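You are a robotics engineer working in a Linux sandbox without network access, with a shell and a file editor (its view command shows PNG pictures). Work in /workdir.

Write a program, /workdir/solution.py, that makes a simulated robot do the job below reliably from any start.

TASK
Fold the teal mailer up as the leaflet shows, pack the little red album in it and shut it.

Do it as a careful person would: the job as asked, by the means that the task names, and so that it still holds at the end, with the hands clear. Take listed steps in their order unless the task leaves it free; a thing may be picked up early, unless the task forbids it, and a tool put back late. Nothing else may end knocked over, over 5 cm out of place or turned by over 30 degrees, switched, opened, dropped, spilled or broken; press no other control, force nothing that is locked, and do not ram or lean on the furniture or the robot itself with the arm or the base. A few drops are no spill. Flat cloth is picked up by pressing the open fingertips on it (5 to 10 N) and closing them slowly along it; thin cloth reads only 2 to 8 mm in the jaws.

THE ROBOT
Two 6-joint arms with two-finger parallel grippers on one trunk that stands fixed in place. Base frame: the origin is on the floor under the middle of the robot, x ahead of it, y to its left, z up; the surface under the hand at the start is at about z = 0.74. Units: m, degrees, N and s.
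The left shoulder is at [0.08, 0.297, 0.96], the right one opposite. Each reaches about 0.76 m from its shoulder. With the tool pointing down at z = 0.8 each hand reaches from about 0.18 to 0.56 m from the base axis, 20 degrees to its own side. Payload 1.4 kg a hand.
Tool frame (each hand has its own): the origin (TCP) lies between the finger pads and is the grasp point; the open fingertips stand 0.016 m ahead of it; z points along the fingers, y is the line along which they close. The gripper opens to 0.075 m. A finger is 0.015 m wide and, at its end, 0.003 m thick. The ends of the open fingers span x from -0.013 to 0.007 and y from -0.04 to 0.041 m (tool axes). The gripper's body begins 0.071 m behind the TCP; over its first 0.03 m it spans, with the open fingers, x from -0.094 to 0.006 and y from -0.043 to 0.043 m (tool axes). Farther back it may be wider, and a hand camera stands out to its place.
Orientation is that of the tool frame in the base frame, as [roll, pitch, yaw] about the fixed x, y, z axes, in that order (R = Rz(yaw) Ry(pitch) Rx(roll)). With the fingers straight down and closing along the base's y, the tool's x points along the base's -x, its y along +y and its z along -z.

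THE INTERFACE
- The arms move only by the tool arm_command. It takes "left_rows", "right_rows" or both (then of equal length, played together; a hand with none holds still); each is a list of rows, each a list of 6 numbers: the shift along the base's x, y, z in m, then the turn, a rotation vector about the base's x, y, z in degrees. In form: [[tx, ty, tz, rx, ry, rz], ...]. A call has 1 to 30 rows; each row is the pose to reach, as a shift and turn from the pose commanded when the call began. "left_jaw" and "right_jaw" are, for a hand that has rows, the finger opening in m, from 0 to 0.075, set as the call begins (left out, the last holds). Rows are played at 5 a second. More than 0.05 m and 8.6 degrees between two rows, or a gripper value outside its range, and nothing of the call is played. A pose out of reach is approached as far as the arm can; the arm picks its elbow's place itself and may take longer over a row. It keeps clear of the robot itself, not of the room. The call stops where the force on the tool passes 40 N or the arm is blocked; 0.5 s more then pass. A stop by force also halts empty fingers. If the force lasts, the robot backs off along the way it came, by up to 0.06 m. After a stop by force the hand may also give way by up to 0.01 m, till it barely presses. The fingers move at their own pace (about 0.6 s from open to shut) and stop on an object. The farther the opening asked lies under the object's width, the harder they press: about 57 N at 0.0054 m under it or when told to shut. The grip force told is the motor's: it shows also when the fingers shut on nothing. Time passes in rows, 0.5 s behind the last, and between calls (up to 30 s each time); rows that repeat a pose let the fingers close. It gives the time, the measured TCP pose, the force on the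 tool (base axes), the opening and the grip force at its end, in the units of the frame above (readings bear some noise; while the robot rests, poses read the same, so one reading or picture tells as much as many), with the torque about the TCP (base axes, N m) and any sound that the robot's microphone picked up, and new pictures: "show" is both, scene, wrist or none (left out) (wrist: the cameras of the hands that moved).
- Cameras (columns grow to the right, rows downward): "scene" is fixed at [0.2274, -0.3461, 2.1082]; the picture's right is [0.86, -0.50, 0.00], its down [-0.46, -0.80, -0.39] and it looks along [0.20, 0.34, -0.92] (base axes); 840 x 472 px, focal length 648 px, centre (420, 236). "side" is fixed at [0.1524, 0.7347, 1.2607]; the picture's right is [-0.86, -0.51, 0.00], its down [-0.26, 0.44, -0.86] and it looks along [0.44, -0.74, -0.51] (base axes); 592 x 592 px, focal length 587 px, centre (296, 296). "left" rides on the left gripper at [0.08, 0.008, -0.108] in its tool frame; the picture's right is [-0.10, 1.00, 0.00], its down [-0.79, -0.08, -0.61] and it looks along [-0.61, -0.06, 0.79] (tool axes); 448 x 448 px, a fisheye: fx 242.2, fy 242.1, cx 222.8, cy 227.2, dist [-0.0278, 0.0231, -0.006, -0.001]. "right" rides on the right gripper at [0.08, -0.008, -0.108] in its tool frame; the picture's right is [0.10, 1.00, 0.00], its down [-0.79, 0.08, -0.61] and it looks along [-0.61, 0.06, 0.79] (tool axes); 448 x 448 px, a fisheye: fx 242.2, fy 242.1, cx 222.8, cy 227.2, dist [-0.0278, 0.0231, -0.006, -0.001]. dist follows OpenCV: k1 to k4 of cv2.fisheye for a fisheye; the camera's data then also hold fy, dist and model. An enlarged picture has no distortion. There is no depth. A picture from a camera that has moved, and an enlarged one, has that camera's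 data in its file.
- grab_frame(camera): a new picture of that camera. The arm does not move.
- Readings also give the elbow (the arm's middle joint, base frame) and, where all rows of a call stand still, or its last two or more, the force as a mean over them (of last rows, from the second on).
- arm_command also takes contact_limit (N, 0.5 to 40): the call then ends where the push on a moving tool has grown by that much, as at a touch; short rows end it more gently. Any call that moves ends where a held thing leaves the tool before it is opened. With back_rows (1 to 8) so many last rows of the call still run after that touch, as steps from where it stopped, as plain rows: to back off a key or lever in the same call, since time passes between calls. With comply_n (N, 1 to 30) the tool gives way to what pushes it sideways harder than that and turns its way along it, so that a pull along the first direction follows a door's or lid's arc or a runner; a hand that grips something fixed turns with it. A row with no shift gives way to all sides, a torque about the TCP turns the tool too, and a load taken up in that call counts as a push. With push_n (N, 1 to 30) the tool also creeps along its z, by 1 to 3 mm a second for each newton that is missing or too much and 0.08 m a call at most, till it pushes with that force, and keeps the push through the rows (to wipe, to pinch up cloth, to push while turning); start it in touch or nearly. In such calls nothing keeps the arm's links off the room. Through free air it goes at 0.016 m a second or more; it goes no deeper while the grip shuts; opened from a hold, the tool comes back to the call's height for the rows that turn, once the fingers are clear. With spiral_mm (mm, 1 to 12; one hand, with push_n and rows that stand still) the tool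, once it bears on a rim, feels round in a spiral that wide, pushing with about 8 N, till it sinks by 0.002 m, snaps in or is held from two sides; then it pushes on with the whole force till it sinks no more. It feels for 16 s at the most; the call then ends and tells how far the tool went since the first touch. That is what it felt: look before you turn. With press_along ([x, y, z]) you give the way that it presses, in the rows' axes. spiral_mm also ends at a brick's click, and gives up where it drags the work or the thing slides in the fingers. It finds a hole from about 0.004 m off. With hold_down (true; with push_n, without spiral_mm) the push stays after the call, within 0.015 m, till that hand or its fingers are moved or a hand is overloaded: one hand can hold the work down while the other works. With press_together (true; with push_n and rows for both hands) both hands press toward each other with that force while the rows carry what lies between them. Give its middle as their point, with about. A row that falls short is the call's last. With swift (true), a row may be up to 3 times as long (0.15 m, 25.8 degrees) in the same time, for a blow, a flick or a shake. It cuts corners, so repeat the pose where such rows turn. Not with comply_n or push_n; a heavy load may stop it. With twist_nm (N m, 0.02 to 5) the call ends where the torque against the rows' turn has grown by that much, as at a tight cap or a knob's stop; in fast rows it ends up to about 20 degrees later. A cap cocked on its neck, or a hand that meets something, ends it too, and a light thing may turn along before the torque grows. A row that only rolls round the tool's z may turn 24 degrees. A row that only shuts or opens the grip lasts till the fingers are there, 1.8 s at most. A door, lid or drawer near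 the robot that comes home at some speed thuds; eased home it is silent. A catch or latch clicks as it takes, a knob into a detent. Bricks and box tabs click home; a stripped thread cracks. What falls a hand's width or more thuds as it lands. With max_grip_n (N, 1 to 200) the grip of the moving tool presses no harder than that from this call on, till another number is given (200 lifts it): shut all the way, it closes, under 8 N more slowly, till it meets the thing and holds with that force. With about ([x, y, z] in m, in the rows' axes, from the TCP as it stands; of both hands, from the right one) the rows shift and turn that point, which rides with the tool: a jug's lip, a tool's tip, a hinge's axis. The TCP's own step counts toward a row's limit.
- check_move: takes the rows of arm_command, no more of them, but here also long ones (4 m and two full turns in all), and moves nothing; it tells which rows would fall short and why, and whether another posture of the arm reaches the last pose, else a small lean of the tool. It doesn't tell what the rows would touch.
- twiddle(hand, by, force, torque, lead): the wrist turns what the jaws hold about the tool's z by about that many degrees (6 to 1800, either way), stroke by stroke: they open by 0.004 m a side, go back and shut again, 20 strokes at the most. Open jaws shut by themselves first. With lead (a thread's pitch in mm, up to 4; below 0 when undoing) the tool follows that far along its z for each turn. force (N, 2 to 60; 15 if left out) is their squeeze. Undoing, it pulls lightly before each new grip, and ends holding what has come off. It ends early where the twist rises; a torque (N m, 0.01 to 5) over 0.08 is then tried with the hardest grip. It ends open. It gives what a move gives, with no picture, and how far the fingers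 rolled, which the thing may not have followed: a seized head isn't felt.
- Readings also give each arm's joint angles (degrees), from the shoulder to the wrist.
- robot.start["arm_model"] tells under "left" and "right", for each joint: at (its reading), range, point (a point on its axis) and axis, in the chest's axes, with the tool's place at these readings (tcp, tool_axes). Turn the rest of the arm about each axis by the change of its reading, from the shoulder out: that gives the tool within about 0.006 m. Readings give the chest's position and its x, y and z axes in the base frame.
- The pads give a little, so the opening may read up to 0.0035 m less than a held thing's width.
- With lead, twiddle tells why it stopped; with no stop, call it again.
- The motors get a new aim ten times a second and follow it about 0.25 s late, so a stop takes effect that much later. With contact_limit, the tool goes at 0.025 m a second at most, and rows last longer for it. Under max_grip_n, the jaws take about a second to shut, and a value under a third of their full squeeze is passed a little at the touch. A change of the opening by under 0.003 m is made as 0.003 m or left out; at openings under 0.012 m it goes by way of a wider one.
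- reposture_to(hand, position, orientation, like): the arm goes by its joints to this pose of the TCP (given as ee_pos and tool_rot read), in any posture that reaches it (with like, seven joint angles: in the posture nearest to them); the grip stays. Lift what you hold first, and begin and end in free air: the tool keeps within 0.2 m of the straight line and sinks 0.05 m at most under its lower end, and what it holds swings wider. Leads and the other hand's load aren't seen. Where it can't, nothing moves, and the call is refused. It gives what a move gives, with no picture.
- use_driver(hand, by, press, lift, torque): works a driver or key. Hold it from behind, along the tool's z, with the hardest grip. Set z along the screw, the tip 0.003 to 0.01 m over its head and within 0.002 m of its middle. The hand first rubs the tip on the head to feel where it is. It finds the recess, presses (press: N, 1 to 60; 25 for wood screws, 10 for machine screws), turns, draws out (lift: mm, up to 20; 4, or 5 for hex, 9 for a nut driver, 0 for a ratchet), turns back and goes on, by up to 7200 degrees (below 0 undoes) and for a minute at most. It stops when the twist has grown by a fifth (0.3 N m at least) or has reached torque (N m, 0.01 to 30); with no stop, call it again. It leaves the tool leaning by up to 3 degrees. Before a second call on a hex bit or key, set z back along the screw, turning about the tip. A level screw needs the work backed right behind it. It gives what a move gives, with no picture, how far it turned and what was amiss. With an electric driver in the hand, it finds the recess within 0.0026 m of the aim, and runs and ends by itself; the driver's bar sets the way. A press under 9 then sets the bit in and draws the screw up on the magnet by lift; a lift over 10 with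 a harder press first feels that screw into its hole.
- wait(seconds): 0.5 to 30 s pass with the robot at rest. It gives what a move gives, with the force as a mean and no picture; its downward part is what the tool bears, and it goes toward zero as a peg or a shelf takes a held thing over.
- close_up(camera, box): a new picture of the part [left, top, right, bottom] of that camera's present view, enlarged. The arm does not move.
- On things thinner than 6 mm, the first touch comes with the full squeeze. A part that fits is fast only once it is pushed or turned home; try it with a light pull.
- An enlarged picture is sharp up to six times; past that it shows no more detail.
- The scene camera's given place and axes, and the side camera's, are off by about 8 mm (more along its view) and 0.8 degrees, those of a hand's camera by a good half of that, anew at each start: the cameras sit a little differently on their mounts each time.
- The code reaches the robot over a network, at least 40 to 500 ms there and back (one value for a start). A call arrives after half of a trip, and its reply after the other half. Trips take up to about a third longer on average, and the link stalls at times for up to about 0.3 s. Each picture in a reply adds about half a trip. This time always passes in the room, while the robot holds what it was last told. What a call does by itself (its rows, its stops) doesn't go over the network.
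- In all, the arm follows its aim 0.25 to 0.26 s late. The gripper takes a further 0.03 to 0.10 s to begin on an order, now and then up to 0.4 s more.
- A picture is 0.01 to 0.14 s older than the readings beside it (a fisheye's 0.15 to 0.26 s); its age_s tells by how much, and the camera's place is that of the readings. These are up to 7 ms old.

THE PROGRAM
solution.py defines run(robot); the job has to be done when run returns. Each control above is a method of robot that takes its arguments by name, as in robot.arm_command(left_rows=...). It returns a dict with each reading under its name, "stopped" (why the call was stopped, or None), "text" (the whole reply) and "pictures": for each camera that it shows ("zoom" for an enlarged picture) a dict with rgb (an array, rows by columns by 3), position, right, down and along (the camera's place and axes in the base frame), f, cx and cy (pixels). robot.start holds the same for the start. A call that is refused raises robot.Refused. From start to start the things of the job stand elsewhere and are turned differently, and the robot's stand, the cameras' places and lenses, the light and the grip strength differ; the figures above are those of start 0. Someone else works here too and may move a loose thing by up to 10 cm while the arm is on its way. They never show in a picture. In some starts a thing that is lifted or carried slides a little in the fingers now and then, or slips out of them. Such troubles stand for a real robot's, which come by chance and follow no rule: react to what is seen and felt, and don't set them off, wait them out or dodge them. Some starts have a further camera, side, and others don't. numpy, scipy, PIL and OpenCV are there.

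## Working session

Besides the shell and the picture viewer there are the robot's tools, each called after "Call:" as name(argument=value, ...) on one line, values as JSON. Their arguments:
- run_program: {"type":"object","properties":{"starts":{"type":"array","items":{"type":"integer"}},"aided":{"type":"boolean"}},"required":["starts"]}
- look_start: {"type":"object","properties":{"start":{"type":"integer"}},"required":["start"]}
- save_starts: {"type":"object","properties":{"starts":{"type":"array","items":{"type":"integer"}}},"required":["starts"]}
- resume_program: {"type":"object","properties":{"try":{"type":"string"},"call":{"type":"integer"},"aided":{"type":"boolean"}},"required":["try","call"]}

Start 0 reads:
time: 0.0
left_ee_pos: [0.3656, 0.2515, 0.9512]
left_tool_rot: [179.5, 0.1, 179.8]
left_contact_force: [-0.2, -0.4, -0.5]
left_torque: [-0.02, -0.01, 0.01]
left_grip_width: 0.0749
left_gripper_force: 0.1
left_joint angles: [8.1, 17.9, 0.0, 90.3, 71.7, 90.5, 7.9]
left_elbow: [0.1601, 0.286, 1.2111]
right_ee_pos: [0.2854, -0.4302, 0.9483]
right_tool_rot: [-180.0, -1.0, 179.3]
right_contact_force: [0.0, 0.1, 0.5]
right_torque: [0.01, -0.05, -0.02]
right_grip_width: 0.0749
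right_gripper_force: 0.0
right_joint angles: [-25.7, 7.3, 0.0, 104.3, 69.4, 90.4, -25.0]
right_elbow: [0.1078, -0.3229, 1.222]
chest position: [-0.0001, 0.0, 0.96]
chest axes: [[1.0, 0.0, 0.0], [0.0, 1.0, 0.0], [0.0, 0.0, 1.0]]
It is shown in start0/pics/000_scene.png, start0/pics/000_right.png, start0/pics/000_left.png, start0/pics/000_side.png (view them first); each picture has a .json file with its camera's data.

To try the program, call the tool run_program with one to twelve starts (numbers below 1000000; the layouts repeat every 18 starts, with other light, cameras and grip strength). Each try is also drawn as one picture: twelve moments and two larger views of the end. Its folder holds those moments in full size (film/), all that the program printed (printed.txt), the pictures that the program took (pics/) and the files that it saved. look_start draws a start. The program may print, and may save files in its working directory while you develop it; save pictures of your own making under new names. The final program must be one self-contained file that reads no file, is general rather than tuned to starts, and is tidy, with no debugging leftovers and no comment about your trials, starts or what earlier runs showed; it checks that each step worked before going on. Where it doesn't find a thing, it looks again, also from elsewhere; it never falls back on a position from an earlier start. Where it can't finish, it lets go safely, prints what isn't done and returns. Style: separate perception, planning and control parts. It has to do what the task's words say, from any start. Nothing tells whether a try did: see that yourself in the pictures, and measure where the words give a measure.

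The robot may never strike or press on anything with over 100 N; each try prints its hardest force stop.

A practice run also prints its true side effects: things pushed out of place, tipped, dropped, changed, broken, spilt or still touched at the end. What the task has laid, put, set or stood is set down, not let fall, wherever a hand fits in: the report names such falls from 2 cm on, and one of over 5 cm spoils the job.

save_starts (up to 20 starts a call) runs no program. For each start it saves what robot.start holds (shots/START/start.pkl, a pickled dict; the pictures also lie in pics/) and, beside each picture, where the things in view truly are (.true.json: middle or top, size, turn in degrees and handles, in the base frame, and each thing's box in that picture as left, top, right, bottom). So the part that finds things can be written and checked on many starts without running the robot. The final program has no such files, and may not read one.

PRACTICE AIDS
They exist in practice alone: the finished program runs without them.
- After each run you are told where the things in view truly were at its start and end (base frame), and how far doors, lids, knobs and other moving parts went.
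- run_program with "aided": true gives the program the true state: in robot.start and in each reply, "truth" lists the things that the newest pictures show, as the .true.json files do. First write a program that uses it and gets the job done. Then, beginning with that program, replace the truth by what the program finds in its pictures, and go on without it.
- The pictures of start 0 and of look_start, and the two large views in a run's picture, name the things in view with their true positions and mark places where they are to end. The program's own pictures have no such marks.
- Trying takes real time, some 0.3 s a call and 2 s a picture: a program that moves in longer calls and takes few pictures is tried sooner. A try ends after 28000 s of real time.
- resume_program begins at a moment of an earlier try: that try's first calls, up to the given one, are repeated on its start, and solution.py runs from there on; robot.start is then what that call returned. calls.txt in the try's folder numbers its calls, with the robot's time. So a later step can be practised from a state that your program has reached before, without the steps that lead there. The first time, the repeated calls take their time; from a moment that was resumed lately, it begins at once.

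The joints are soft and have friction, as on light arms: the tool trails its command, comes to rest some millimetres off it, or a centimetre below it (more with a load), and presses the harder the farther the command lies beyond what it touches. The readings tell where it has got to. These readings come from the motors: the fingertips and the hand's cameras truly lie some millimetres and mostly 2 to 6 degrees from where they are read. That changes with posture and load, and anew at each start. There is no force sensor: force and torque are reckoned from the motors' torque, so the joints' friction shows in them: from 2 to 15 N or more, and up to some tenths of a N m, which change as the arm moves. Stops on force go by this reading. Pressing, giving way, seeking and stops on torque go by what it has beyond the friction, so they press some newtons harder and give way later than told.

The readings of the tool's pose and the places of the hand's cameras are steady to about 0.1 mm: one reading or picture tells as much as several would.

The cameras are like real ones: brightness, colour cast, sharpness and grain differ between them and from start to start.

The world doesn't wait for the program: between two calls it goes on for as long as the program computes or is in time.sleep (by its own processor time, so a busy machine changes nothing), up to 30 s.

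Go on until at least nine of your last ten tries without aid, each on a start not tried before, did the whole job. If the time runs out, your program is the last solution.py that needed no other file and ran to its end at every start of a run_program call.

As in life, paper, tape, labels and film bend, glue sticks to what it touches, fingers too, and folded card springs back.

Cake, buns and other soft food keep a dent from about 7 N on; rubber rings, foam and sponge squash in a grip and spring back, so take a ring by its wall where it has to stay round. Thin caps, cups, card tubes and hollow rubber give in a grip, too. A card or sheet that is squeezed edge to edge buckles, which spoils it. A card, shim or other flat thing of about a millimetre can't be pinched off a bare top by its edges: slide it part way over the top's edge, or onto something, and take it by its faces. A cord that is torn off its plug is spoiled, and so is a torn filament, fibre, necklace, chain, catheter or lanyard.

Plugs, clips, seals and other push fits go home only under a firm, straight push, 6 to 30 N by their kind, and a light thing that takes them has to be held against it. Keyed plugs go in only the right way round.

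```bash
cd /workdir; ls -laR . | head -50; cat start0/pics/*.json; nproc; free -g; python3 -V
```

```text
.:
total 16
drwxr-xr-x  4 agent agent 4096 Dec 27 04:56 .
drwxr-xr-x 22 root  root  4096 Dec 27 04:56 ..
drwxr-xr-x  2 agent agent 4096 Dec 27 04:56 pics
drwxr-xr-x  3 agent agent 4096 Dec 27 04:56 start0

./pics:
total 8
drwxr-xr-x 2 agent agent 4096 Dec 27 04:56 .
drwxr-xr-x 4 agent agent 4096 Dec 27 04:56 ..

./start0:
total 12
drwxr-xr-x 3 agent agent 4096 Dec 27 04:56 .
drwxr-xr-x 4 agent agent 4096 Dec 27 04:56 ..
drwxr-xr-x 2 agent agent 4096 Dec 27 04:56 pics

./start0/pics:
total 1752
drwxr-xr-x 2 agent agent   4096 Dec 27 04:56 .
drwxr-xr-x 3 agent agent   4096 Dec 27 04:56 ..
-rw-r--r-- 1 agent agent    275 Jan  1  1970 000_left.json
-rw-r--r-- 1 agent agent 273187 Jan  1  1970 000_left.png
-rw-r--r-- 1 agent agent    273 Jan  1  1970 000_right.json
-rw-r--r-- 1 agent agent 302481 Jan  1  1970 000_right.png
-rw-r--r-- 1 agent agent    197 Jan  1  1970 000_scene.json
-rw-r--r-- 1 agent agent 618198 Jan  1  1970 000_scene.png
-rw-r--r-- 1 agent agent    198 Jan  1  1970 000_side.json
-rw-r--r-- 1 agent agent 572541 Jan  1  1970 000_side.png
{"position": [0.2858, 0.2601, 1.0592], "right": [0.1017, 0.9948, 0.0074], "down": [0.7862, -0.0849, 0.6122], "along": [0.6096, -0.0565, -0.7907], "f": 242.2, "cx": 222.8, "cy": 227.2, "fy": 242.1, "dist": [-0.0278, 0.0231, -0.006, -0.001], "model": "fisheye", "age_s": 0.243}{"position": [0.2079, -0.4373, 1.0582], "right": [-0.086, 0.9963, 0.002], "down": [0.7992, 0.0678, 0.5972], "along": [0.5948, 0.0529, -0.8021], "f": 242.2, "cx": 222.8, "cy": 227.2, "fy": 242.1, "dist": [-0.0278, 0.0231, -0.006, -0.001], "model": "fisheye", "age_s": 0.175}{"position": [0.2274, -0.3461, 2.1082], "right": [0.8641, -0.5033, 0.0], "down":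 [-0.4637, -0.796, -0.389], "along": [0.1958, 0.3362, -0.9212], "f": 648.4, "cx": 420.0, "cy": 236.0, "age_s": 0.047}{"position": [0.1524, 0.7347, 1.2607], "right": [-0.8605, -0.5094, 0.0], "down": [-0.2607, 0.4404, -0.8591], "along": [0.4376, -0.7393, -0.5118], "f": 586.6, "cx": 296.0, "cy": 296.0, "age_s": 0.09}2
               total        used        free      shared  buff/cache   available
Mem:               3           0           3           0           0           3
Swap:              0           0           0
Python 3.13.15
```

View /workdir/start0/pics/000_scene.png

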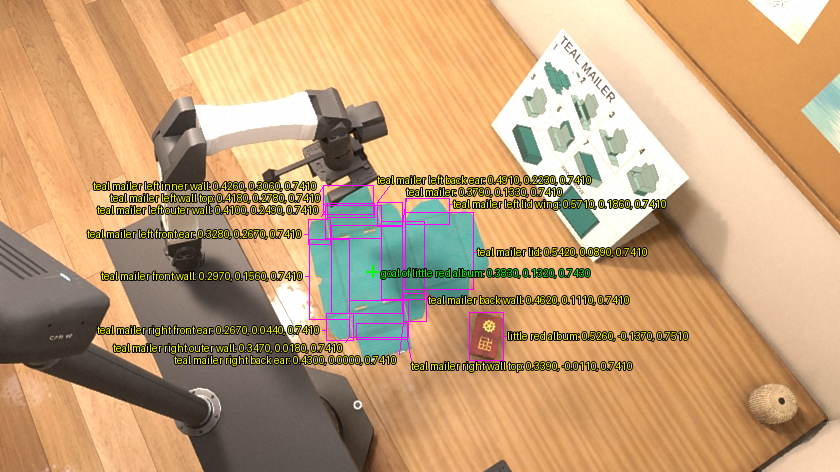

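View /workdir/start0/pics/000_side.png

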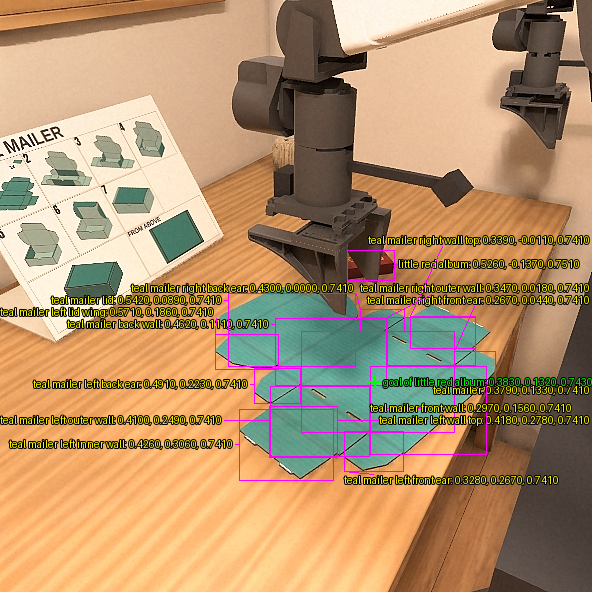

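View /workdir/start0/pics/000_left.png

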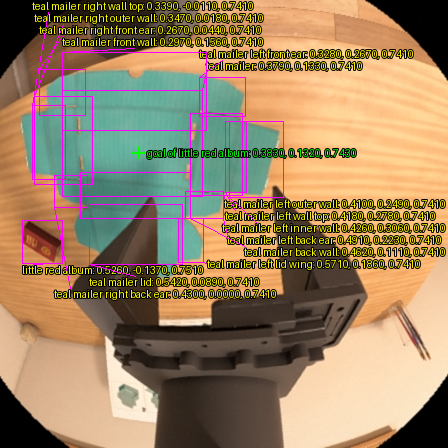

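View /workdir/start0/pics/000_right.png

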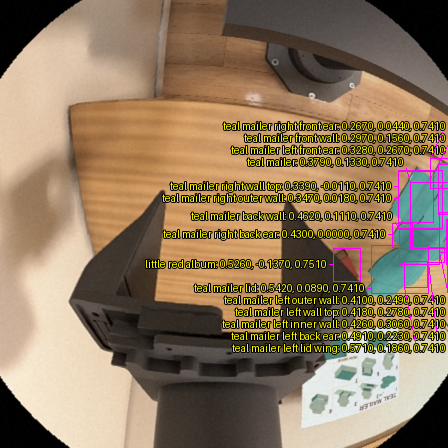

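Call:
save_starts(starts=[0,1,2,3,4,5,6,7,8,9,10,11,12,13,14,15,16,17])

```text
shots/0: start.pkl, pics/000_scene.true.json, pics/000_right.true.json, pics/000_left.true.json, pics/000_side.true.json
shots/1: start.pkl, pics/000_scene.true.json, pics/000_right.true.json, pics/000_left.true.json, pics/000_side.true.json
shots/2: start.pkl, pics/000_scene.true.json, pics/000_right.true.json, pics/000_left.true.json, pics/000_side.true.json
shots/3: start.pkl, pics/000_scene.true.json, pics/000_right.true.json, pics/000_left.true.json, pics/000_side.true.json
shots/4: start.pkl, pics/000_scene.true.json, pics/000_right.true.json, pics/000_left.true.json, pics/000_side.true.json
shots/5: start.pkl, pics/000_scene.true.json, pics/000_right.true.json, pics/000_left.true.json, pics/000_side.true.json
shots/6: start.pkl, pics/000_scene.true.json, pics/000_right.true.json, pics/000_left.true.json, pics/000_side.true.json
shots/7: start.pkl, pics/000_scene.true.json, pics/000_right.true.json, pics/000_left.true.json, pics/000_side.true.json
shots/8: start.pkl, pics/000_scene.true.json, pics/000_right.true.json, pics/000_left.true.json, pics/000_side.true.json
shots/9: start.pkl, pics/000_scene.true.json, pics/000_right.true.json, pics/000_left.true.json, pics/000_side.true.json
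shots/10: start.pkl, pics/000_scene.true.json, pics/000_right.true.json, pics/000_left.true.json, pics/000_side.true.json
shots/11: start.pkl, pics/000_scene.true.json, pics/000_right.true.json, pics/000_left.true.json, pics/000_side.true.json
shots/12: start.pkl, pics/000_scene.true.json, pics/000_right.true.json, pics/000_left.true.json, pics/000_side.true.json
shots/13: start.pkl, pics/000_scene.true.json, pics/000_right.true.json, pics/000_left.true.json, pics/000_side.true.json
shots/14: start.pkl, pics/000_scene.true.json, pics/000_right.true.json, pics/000_left.true.json, pics/000_side.true.json
shots/15: start.pkl, pics/000_scene.true.json, pics/000_right.true.json, pics/000_left.true.json, pics/000_side.true.json
shots/16: start.pkl, pics/000_scene.true.json, pics/000_right.true.json, pics/000_left.true.json, pics/000_side.true.json
shots/17: start.pkl, pics/000_scene.true.json, pics/000_right.true.json, pics/000_left.true.json, pics/000_side.true.json
```

```bash
cd /workdir; ls -R shots/0; cat shots/0/pics/000_scene.true.json; echo; python3 -c "
import pickle
d=pickle.load(open('shots/0/start.pkl','rb'))
for k,v in d.items():
    if k=='pictures':
        for c,p in v.items(): print(c,{a:(b if a!='rgb' else b.shape) for a,b in p.items()})
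    else: print(k,repr(v))
"; pip list 2>/dev/null
```

```text
shots/0:
pics
start.pkl

shots/0/pics:
000_left.json
000_left.png
000_left.true.json
000_right.json
000_right.png
000_right.true.json
000_scene.json
000_scene.png
000_scene.true.json
000_side.json
000_side.png
000_side.true.json
{"time_s": 0.0, "things": [{"name": "teal mailer", "centre": [0.379, 0.133, 0.741], "size": [0.186, 0.118, 0.003], "yaw": -105.0, "tilt": 0, "foot_top_z": [0.74, 0.743], "box": [331, 225, 402, 313]}, {"name": "little red album", "centre": [0.526, -0.137, 0.751], "size": [0.056, 0.09, 0.022], "yaw": -45.0, "tilt": 0, "foot_top_z": [0.74, 0.762], "box": [469, 312, 503, 360]}, {"name": "teal mailer inside", "top": [0.383, 0.132, 0.743], "size": [0.142, 0.091], "yaw": -105.0}, {"name": "teal mailer left front ear", "centre": [0.328, 0.267, 0.741], "handles": [[0.338, 0.287, 0.741]], "moves": "turns", "axis": [0.96, -0.26, 0.0], "pivot": [0.319, 0.243, 0.741], "now": -0.0, "shut_open": [90.0, 0.0], "box": [308, 219, 330, 244]}, {"name": "teal mailer left outer wall", "centre": [0.41, 0.249, 0.741], "moves": "turns", "axis": [0.96, -0.26, 0.0], "pivot": [0.403, 0.223, 0.741], "now": -0.0, "shut_open": [90.0, 0.0], "box": [325, 205, 381, 238]}, {"name": "teal mailer left wall top", "centre": [0.418, 0.278, 0.741], "moves": "turns", "axis": [0.96, -0.26, 0.0], "pivot": [0.417, 0.275, 0.741], "now": 0.0, "shut_open": [90.0, 0.0], "box": [327, 203, 374, 217]}, {"name": "teal mailer left inner wall", "centre": [0.426, 0.306, 0.741], "handles": [[0.431, 0.324, 0.741]], "moves": "turns", "axis": [0.96, -0.26, 0.0], "pivot": [0.419, 0.281, 0.741], "now": 0.0, "shut_open": [90.0, 0.0], "box": [323, 185, 373, 214]}, {"name": "teal mailer front wall", "centre": [0.297, 0.156, 0.741], "moves": "turns",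 "axis": [0.26, 0.96, 0.0], "pivot": [0.322, 0.149, 0.741], "now": 0.0, "shut_open": [90.0, 0.0], "box": [309, 239, 349, 319]}, {"name": "teal mailer left back ear", "centre": [0.491, 0.223, 0.741], "handles": [[0.492, 0.244, 0.741]], "moves": "turns", "axis": [0.96, -0.26, 0.0], "pivot": [0.486, 0.197, 0.741], "now": 0.0, "shut_open": [90.0, 0.0], "box": [377, 202, 402, 226]}, {"name": "teal mailer back wall", "centre": [0.462, 0.111, 0.741], "moves": "turns", "axis": [-0.26, -0.96, 0.0], "pivot": [0.436, 0.118, 0.741], "now": -0.0, "shut_open": [90.0, 0.0], "box": [381, 221, 424, 299]}, {"name": "teal mailer left lid wing", "centre": [0.571, 0.186, 0.741], "handles": [[0.587, 0.199, 0.741]], "moves": "turns", "axis": [0.96, -0.26, 0.0], "pivot": [0.562, 0.168, 0.741], "now": 0.0, "shut_open": [90.0, 0.0], "box": [405, 198, 449, 224]}, {"name": "teal mailer right front ear", "centre": [0.267, 0.044, 0.741], "handles": [[0.265, 0.023, 0.741]], "moves": "turns", "axis": [-0.96, 0.26, 0.0], "pivot": [0.272, 0.069, 0.741], "now": -0.0, "shut_open": [90.0, 0.0], "box": [326, 313, 353, 340]}, {"name": "teal mailer right outer wall", "centre": [0.347, 0.018, 0.741], "moves": "turns", "axis": [-0.96, 0.26, 0.0], "pivot": [0.354, 0.043, 0.741], "now": -0.0, "shut_open": [90.0, 0.0], "box": [349, 300, 408, 337]}, {"name": "teal mailer lid", "centre": [0.542, 0.089, 0.741], "moves": "turns", "axis": [-0.26, -0.96, 0.0], "pivot": [0.487, 0.104, 0.741], "now": -0.0, "shut_open": [90.0, 0.0], "box": [405, 212, 473, 289]}, {"name": "teal mailer right back ear", "centre": [0.43, 0.0, 0.741], "handles": [[0.42, -0.02, 0.741]], "moves": "turns", "axis": [-0.96, 0.26, 0.0], "pivot": [0.438, 0.024, 0.741], "now": 0.0, "shut_open": [90.0, 0.0], "box": [403, 293, 426, 321]}, {"name": "teal mailer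 right wall top", "centre": [0.339, -0.011, 0.741], "moves": "turns", "axis": [-0.96, 0.26, 0.0], "pivot": [0.34, -0.008, 0.741], "now": 0.0, "shut_open": [90.0, 0.0], "box": [356, 323, 407, 339]}]}
stopped None
text 'time: 0.0\nleft_ee_pos: [0.3656, 0.2515, 0.9512]\nleft_tool_rot: [179.5, 0.1, 179.8]\nleft_contact_force: [-0.2, -0.4, -0.5]\nleft_torque: [-0.02, -0.01, 0.01]\nleft_grip_width: 0.0749\nleft_gripper_force: 0.1\nleft_joint angles: [8.1, 17.9, 0.0, 90.3, 71.7, 90.5, 7.9]\nleft_elbow: [0.1601, 0.286, 1.2111]\nright_ee_pos: [0.2854, -0.4302, 0.9483]\nright_tool_rot: [-180.0, -1.0, 179.3]\nright_contact_force: [0.0, 0.1, 0.5]\nright_torque: [0.01, -0.05, -0.02]\nright_grip_width: 0.0749\nright_gripper_force: 0.0\nright_joint angles: [-25.7, 7.3, 0.0, 104.3, 69.4, 90.4, -25.0]\nright_elbow: [0.1078, -0.3229, 1.222]\nchest position: [-0.0001, 0.0, 0.96]\nchest axes: [[1.0, 0.0, 0.0], [0.0, 1.0, 0.0], [0.0, 0.0, 1.0]]'
time 0.0
left_ee_pos [0.3656, 0.2515, 0.9512]
left_tool_rot [179.5, 0.1, 179.8]
left_contact_force [-0.2, -0.4, -0.5]
left_torque [-0.02, -0.01, 0.01]
left_grip_width 0.0749
left_gripper_force 0.1
left_joint angles [8.1, 17.9, 0.0, 90.3, 71.7, 90.5, 7.9]
left_elbow [0.1601, 0.286, 1.2111]
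right_ee_pos [0.2854, -0.4302, 0.9483]
right_tool_rot [-180.0, -1.0, 179.3]
right_contact_force [0.0, 0.1, 0.5]
right_torque [0.01, -0.05, -0.02]
right_grip_width 0.0749
right_gripper_force 0.0
right_joint angles [-25.7, 7.3, 0.0, 104.3, 69.4, 90.4, -25.0]
right_elbow [0.1078, -0.3229, 1.222]
chest position [-0.0001, 0.0, 0.96]
chest axes [[1.0, 0.0, 0.0], [0.0, 1.0, 0.0], [0.0, 0.0, 1.0]]
scene {'position': array([ 0.2274, -0.3461,  2.1082]), 'right': array([ 0.8641, -0.5033,  0.    ]), 'down': array([-0.4637, -0.796 , -0.389 ]), 'along': array([ 0.1958,  0.3362, -0.9212]), 'f': 648.4, 'cx': 420.0, 'cy': 236.0, 'age_s': 0.047, 'rgb': (472, 840, 3)}
right {'position': array([ 0.2079, -0.4373,  1.0582]), 'right': array([-0.086 ,  0.9963,  0.002 ]), 'down': array([0.7992, 0.0678, 0.5972]), 'along': array([ 0.5948,  0.0529, -0.8021]), 'f': 242.2, 'cx': 222.8, 'cy': 227.2, 'fy': 242.1, 'dist': array([-0.0278,  0.0231, -0.006 , -0.001 ]), 'model': 'fisheye', 'age_s': 0.175, 'rgb': (448, 448, 3)}
left {'position': array([0.2858, 0.2601, 1.0592]), 'right': array([0.1017, 0.9948, 0.0074]), 'down': array([ 0.7862, -0.0849,  0.6122]), 'along': array([ 0.6096, -0.0565, -0.7907]), 'f': 242.2, 'cx': 222.8, 'cy': 227.2, 'fy': 242.1, 'dist': array([-0.0278,  0.0231, -0.006 , -0.001 ]), 'model': 'fisheye', 'age_s': 0.243, 'rgb': (448, 448, 3)}
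side {'position': array([0.1524, 0.7347, 1.2607]), 'right': array([-0.8605, -0.5094,  0.    ]), 'down': array([-0.2607,  0.4404, -0.8591]), 'along': array([ 0.4376, -0.7393, -0.5118]), 'f': 586.6, 'cx': 296.0, 'cy': 296.0, 'age_s': 0.09, 'rgb': (592, 592, 3)}
arm_model {'left': {'at': [8.14, 17.92, 0.0, 90.29, 71.73, 90.47, 7.9], 'range': [[-148.0, 173.0], [-88.0, 118.0], [0.0, 0.0], [2.0, 175.0], [-88.0, 88.0], [2.0, 178.0], [-118.0, 118.0]], 'point': [[0.06, 0.3, -0.0409], [0.0798, 0.2971, 0.0], [0.0798, 0.2971, 0.0], [0.1602, 0.2856, 0.2512], [0.4092, 0.25, 0.2316], [0.4483, 0.2444, 0.1576], [0.4093, 0.2503, 0.1223]], 'axis': [[0.0, 0.0, -1.0], [0.1416, 0.9899, 0.0], [0.0, 0.0, 0.0], [0.1416, 0.9899, 0.0], [0.1416, 0.9899, 0.0], [0.9899, -0.1416, 0.001], [-0.0022, -0.008, 1.0]], 'slides': [False, False, False, False, False, False, False], 'tcp': [0.3656, 0.2515, -0.0088], 'tool_axes': [[-1.0, 0.0043, -0.0022], [0.0043, 1.0, 0.008], [0.0022, 0.008, -1.0]]}, 'right': {'at': [-25.71, 7.26, 0.0, 104.26, 69.4, 90.4, -25.04], 'range': [[-148.0, 173.0], [-88.0, 118.0], [0.0, 0.0], [2.0, 175.0], [-88.0, 88.0], [2.0, 178.0], [-118.0, 118.0]], 'point': [[0.06, -0.3, -0.0409], [0.078, -0.3087, 0.0], [0.078, -0.3087, 0.0], [0.1081, -0.3231, 0.2619], [0.3333, -0.4315, 0.2279], [0.3678, -0.4482, 0.1532], [0.3316, -0.431, 0.1186]], 'axis': [[0.0, 0.0, 1.0], [0.4338, 0.901, 0.0], [0.0, 0.0, 0.0], [0.4338, 0.901, 0.0], [0.4338, 0.901, 0.0], [-0.9009, 0.4337, 0.0161], [-0.0175, 0.0007, -0.9998]], 'slides': [False, False, False, False, False, False, False], 'tcp': [0.2853, -0.4304, -0.0116], 'tool_axes': [[-0.9998, 0.0116, 0.0175], [0.0116, 0.9999, 0.0004], [-0.0175, 0.0007, -0.9998]]}}
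```

```bash
cd /workdir; python3 -c "
import pickle,json,glob
import numpy as np
for s in range(18):
    d=pickle.load(open(f'shots/{s}/start.pkl','rb'))
    T={}
    for f in glob.glob(f'shots/{s}/pics/*.true.json'):
        for t in json.load(open(f))['things']: T[t['name']]=t
    m=T['teal mailer']; a=T.get('little red album')
    print(s,m['centre'],m['size'],m['yaw'],'| album',a['centre'],a['size'],a['yaw'],'|',d['left_ee_pos'],d['right_ee_pos'],d['chest position'],[n for n in T if 'mailer' not in n and 'album' not in n], [k for k in d if k in('scene','side')])
    if s==0:
        for n,t in T.items(): print('   ',n,{k:v for k,v in t.items() if k not in('name','box')})
"; python3 -c "import cv2,scipy,numpy,PIL;print(cv2.__version__,scipy.__version__,numpy.__version__,PIL.__version__)"; python3 -c "import mujoco"; python3 -c "import matplotlib"; which gcc g++ cc
python3 -c "
import cv2,numpy as np
ims=[cv2.imread(f'shots/{s}/pics/000_scene.png') for s in range(18)]
print([i.shape for i in ims])
for k in range(3):
    rows=[np.hstack([cv2.resize(ims[k*6+r*2+c],(840,472)) for c in range(2)]) for r in range(3)]
    cv2.imwrite(f'/tmp/m{k}.png',np.vstack(rows))
"
```

```text
0 [0.379, 0.133, 0.741] [0.186, 0.118, 0.003] -105.0 | album [0.526, -0.137, 0.751] [0.056, 0.09, 0.022] -45.0 | [0.3656, 0.2515, 0.9512] [0.2854, -0.4302, 0.9483] [-0.0001, 0.0, 0.96] [] []
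    teal mailer {'centre': [0.379, 0.133, 0.741], 'size': [0.186, 0.118, 0.003], 'yaw': -105.0, 'tilt': 0, 'foot_top_z': [0.74, 0.743]}
    little red album {'centre': [0.526, -0.137, 0.751], 'size': [0.056, 0.09, 0.022], 'yaw': -45.0, 'tilt': 0, 'foot_top_z': [0.74, 0.762]}
    teal mailer inside {'top': [0.383, 0.132, 0.743], 'size': [0.142, 0.091], 'yaw': -105.0}
    teal mailer left front ear {'centre': [0.328, 0.267, 0.741], 'handles': [[0.338, 0.287, 0.741]], 'moves': 'turns', 'axis': [0.96, -0.26, 0.0], 'pivot': [0.319, 0.243, 0.741], 'now': -0.0, 'shut_open': [90.0, 0.0]}
    teal mailer left outer wall {'centre': [0.41, 0.249, 0.741], 'moves': 'turns', 'axis': [0.96, -0.26, 0.0], 'pivot': [0.403, 0.223, 0.741], 'now': -0.0, 'shut_open': [90.0, 0.0]}
    teal mailer left wall top {'centre': [0.418, 0.278, 0.741], 'moves': 'turns', 'axis': [0.96, -0.26, 0.0], 'pivot': [0.417, 0.275, 0.741], 'now': 0.0, 'shut_open': [90.0, 0.0]}
    teal mailer left inner wall {'centre': [0.426, 0.306, 0.741], 'handles': [[0.431, 0.324, 0.741]], 'moves': 'turns', 'axis': [0.96, -0.26, 0.0], 'pivot': [0.419, 0.281, 0.741], 'now': 0.0, 'shut_open': [90.0, 0.0]}
    teal mailer front wall {'centre': [0.297, 0.156, 0.741], 'moves': 'turns', 'axis': [0.26, 0.96, 0.0], 'pivot': [0.322, 0.149, 0.741], 'now': 0.0, 'shut_open': [90.0, 0.0]}
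    teal mailer left back ear {'centre': [0.491, 0.223, 0.741], 'handles': [[0.492, 0.244, 0.741]], 'moves': 'turns', 'axis': [0.96, -0.26, 0.0], 'pivot': [0.486, 0.197, 0.741], 'now': 0.0, 'shut_open': [90.0, 0.0]}
    teal mailer back wall {'centre': [0.462, 0.111, 0.741], 'moves': 'turns', 'axis': [-0.26, -0.96, 0.0], 'pivot': [0.436, 0.118, 0.741], 'now': -0.0, 'shut_open': [90.0, 0.0]}
    teal mailer left lid wing {'centre': [0.571, 0.186, 0.741], 'handles': [[0.587, 0.199, 0.741]], 'moves': 'turns', 'axis': [0.96, -0.26, 0.0], 'pivot': [0.562, 0.168, 0.741], 'now': 0.0, 'shut_open': [90.0, 0.0]}
    teal mailer right front ear {'centre': [0.267, 0.044, 0.741], 'handles': [[0.265, 0.023, 0.741]], 'moves': 'turns', 'axis': [-0.96, 0.26, 0.0], 'pivot': [0.272, 0.069, 0.741], 'now': -0.0, 'shut_open': [90.0, 0.0]}
    teal mailer right outer wall {'centre': [0.347, 0.018, 0.741], 'moves': 'turns', 'axis': [-0.96, 0.26, 0.0], 'pivot': [0.354, 0.043, 0.741], 'now': -0.0, 'shut_open': [90.0, 0.0]}
    teal mailer lid {'centre': [0.542, 0.089, 0.741], 'moves': 'turns', 'axis': [-0.26, -0.96, 0.0], 'pivot': [0.487, 0.104, 0.741], 'now': -0.0, 'shut_open': [90.0, 0.0]}
    teal mailer right back ear {'centre': [0.43, 0.0, 0.741], 'handles': [[0.42, -0.02, 0.741]], 'moves': 'turns', 'axis': [-0.96, 0.26, 0.0], 'pivot': [0.438, 0.024, 0.741], 'now': 0.0, 'shut_open': [90.0, 0.0]}
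    teal mailer right wall top {'centre': [0.339, -0.011, 0.741], 'moves': 'turns', 'axis': [-0.96, 0.26, 0.0], 'pivot': [0.34, -0.008, 0.741], 'now': 0.0, 'shut_open': [90.0, 0.0]}
1 [0.286, 0.099, 0.741] [0.186, 0.118, 0.003] -66.0 | album [0.543, -0.035, 0.751] [0.056, 0.09, 0.022] -164.0 | [0.3342, 0.212, 0.9815] [0.2904, -0.4243, 1.0112] [0.0, 0.0, 0.9602] [] []
2 [0.348, 0.107, 0.741] [0.186, 0.118, 0.003] -29.0 | album [0.642, -0.091, 0.751] [0.056, 0.09, 0.022] -81.0 | [0.336, 0.2054, 0.9501] [0.2848, -0.433, 1.0052] [-0.0001, 0.0, 0.9598] [] []
3 [0.402, 0.168, 0.741] [0.186, 0.118, 0.003] -118.0 | album [0.428, -0.156, 0.751] [0.056, 0.09, 0.022] 89.0 | [0.3665, 0.2323, 0.9512] [0.2692, -0.0271, 0.9513] [-0.0, -0.0, 0.9602] [] []
4 [0.316, 0.151, 0.741] [0.186, 0.118, 0.003] -67.0 | album [0.632, -0.11, 0.751] [0.056, 0.09, 0.022] 34.0 | [0.3208, 0.2294, 0.9768] [0.289, -0.4149, 0.9668] [-0.0, -0.0001, 0.9601] [] []
5 [0.384, 0.166, 0.741] [0.186, 0.118, 0.003] -28.0 | album [0.686, -0.102, 0.751] [0.056, 0.09, 0.022] -71.0 | [0.3497, 0.2705, 0.9766] [0.3656, -0.4617, 0.9508] [-0.0, -0.0001, 0.9601] [] []
6 [0.409, 0.111, 0.741] [0.186, 0.118, 0.003] -58.0 | album [0.742, -0.103, 0.751] [0.056, 0.09, 0.022] 19.0 | [0.2859, 0.1722, 1.014] [0.3498, -0.4911, 0.9529] [0.0001, 0.0, 0.9601] [] []
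7 [0.348, 0.14, 0.741] [0.186, 0.118, 0.003] -110.0 | album [0.427, -0.145, 0.751] [0.056, 0.09, 0.022] -20.0 | [0.3111, 0.2446, 1.0196] [0.2899, -0.4231, 0.9965] [-0.0001, 0.0001, 0.96] [] []
8 [0.469, 0.113, 0.741] [0.186, 0.118, 0.003] -73.0 | album [0.653, -0.064, 0.751] [0.056, 0.09, 0.022] -2.0 | [0.2947, 0.155, 1.0034] [0.2802, -0.4331, 0.9985] [0.0002, 0.0, 0.96] [] []
9 [0.33, 0.177, 0.741] [0.186, 0.118, 0.003] -89.0 | album [0.377, -0.146, 0.751] [0.056, 0.09, 0.022] 106.0 | [0.2971, 0.2639, 0.9534] [0.2694, -0.0334, 0.9509] [-0.0001, -0.0001, 0.96] [] []
10 [0.318, 0.116, 0.741] [0.186, 0.118, 0.003] -26.0 | album [0.571, -0.074, 0.751] [0.056, 0.09, 0.022] 17.0 | [0.2894, 0.167, 1.0075] [0.2882, -0.4249, 0.9486] [-0.0, -0.0001, 0.96] [] []
11 [0.435, 0.196, 0.741] [0.186, 0.118, 0.003] -66.0 | album [0.438, -0.213, 0.751] [0.056, 0.09, 0.022] -110.0 | [0.3646, 0.2961, 0.9515] [0.2669, -0.049, 0.9508] [0.0, 0.0, 0.9601] [] []
12 [0.403, -0.002, 0.741] [0.186, 0.118, 0.003] -78.0 | album [0.63, -0.173, 0.751] [0.056, 0.09, 0.022] -137.0 | [0.3095, 0.1204, 0.951] [0.305, -0.1318, 0.9723] [0.0002, 0.0001, 0.96] [] []
13 [0.361, 0.214, 0.741] [0.186, 0.118, 0.003] -78.0 | album [0.497, -0.177, 0.751] [0.056, 0.09, 0.022] -78.0 | [0.3175, 0.2354, 0.951] [0.2979, -0.3974, 0.9502] [-0.0, -0.0002, 0.9599] [] []
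14 [0.43, 0.047, 0.741] [0.186, 0.118, 0.003] -79.0 | album [0.632, -0.148, 0.751] [0.056, 0.09, 0.022] -163.0 | [0.3163, 0.0981, 0.9525] [0.3235, -0.5235, 0.9511] [0.0001, -0.0, 0.9599] [] []
15 [0.268, 0.124, 0.741] [0.186, 0.118, 0.003] -29.0 | album [0.551, -0.06, 0.751] [0.056, 0.09, 0.022] 160.0 | [0.3256, 0.2245, 0.9512] [0.368, -0.4563, 0.9495] [-0.0001, -0.0, 0.96] [] []
16 [0.414, 0.163, 0.741] [0.186, 0.118, 0.003] -96.0 | album [0.651, -0.02, 0.751] [0.056, 0.09, 0.022] 111.0 | [0.2978, 0.2614, 1.0199] [0.2943, -0.4095, 0.948] [0.0, 0.0001, 0.96] [] []
17 [0.338, 0.124, 0.741] [0.186, 0.118, 0.003] -61.0 | album [0.368, -0.132, 0.751] [0.056, 0.09, 0.022] 30.0 | [0.3235, 0.2274, 0.9968] [0.2576, -0.0832, 1.0119] [0.0, 0.0001, 0.96] [] []
4.12.0 1.16.1 2.3.5 12.3.0
[(472, 840, 3), (472, 840, 3), (472, 840, 3), (472, 840, 3), (472, 840, 3), (472, 840, 3), (472, 840, 3), (472, 840, 3), (472, 840, 3), (472, 840, 3), (472, 840, 3), (472, 840, 3), (472, 840, 3), (472, 840, 3), (472, 840, 3), (472, 840, 3), (472, 840, 3), (472, 840, 3)]Traceback (most recent call last):
  File "<string>", line 1, in <module>
    import matplotlib
ModuleNotFoundError: No module named 'matplotlib'
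which: no gcc in (/usr/local/sbin:/usr/local/bin:/usr/sbin:/usr/bin:/sbin:/bin)
which: no g++ in (/usr/local/sbin:/usr/local/bin:/usr/sbin:/usr/bin:/sbin:/bin)
which: no cc in (/usr/local/sbin:/usr/local/bin:/usr/sbin:/usr/bin:/sbin:/bin)
```

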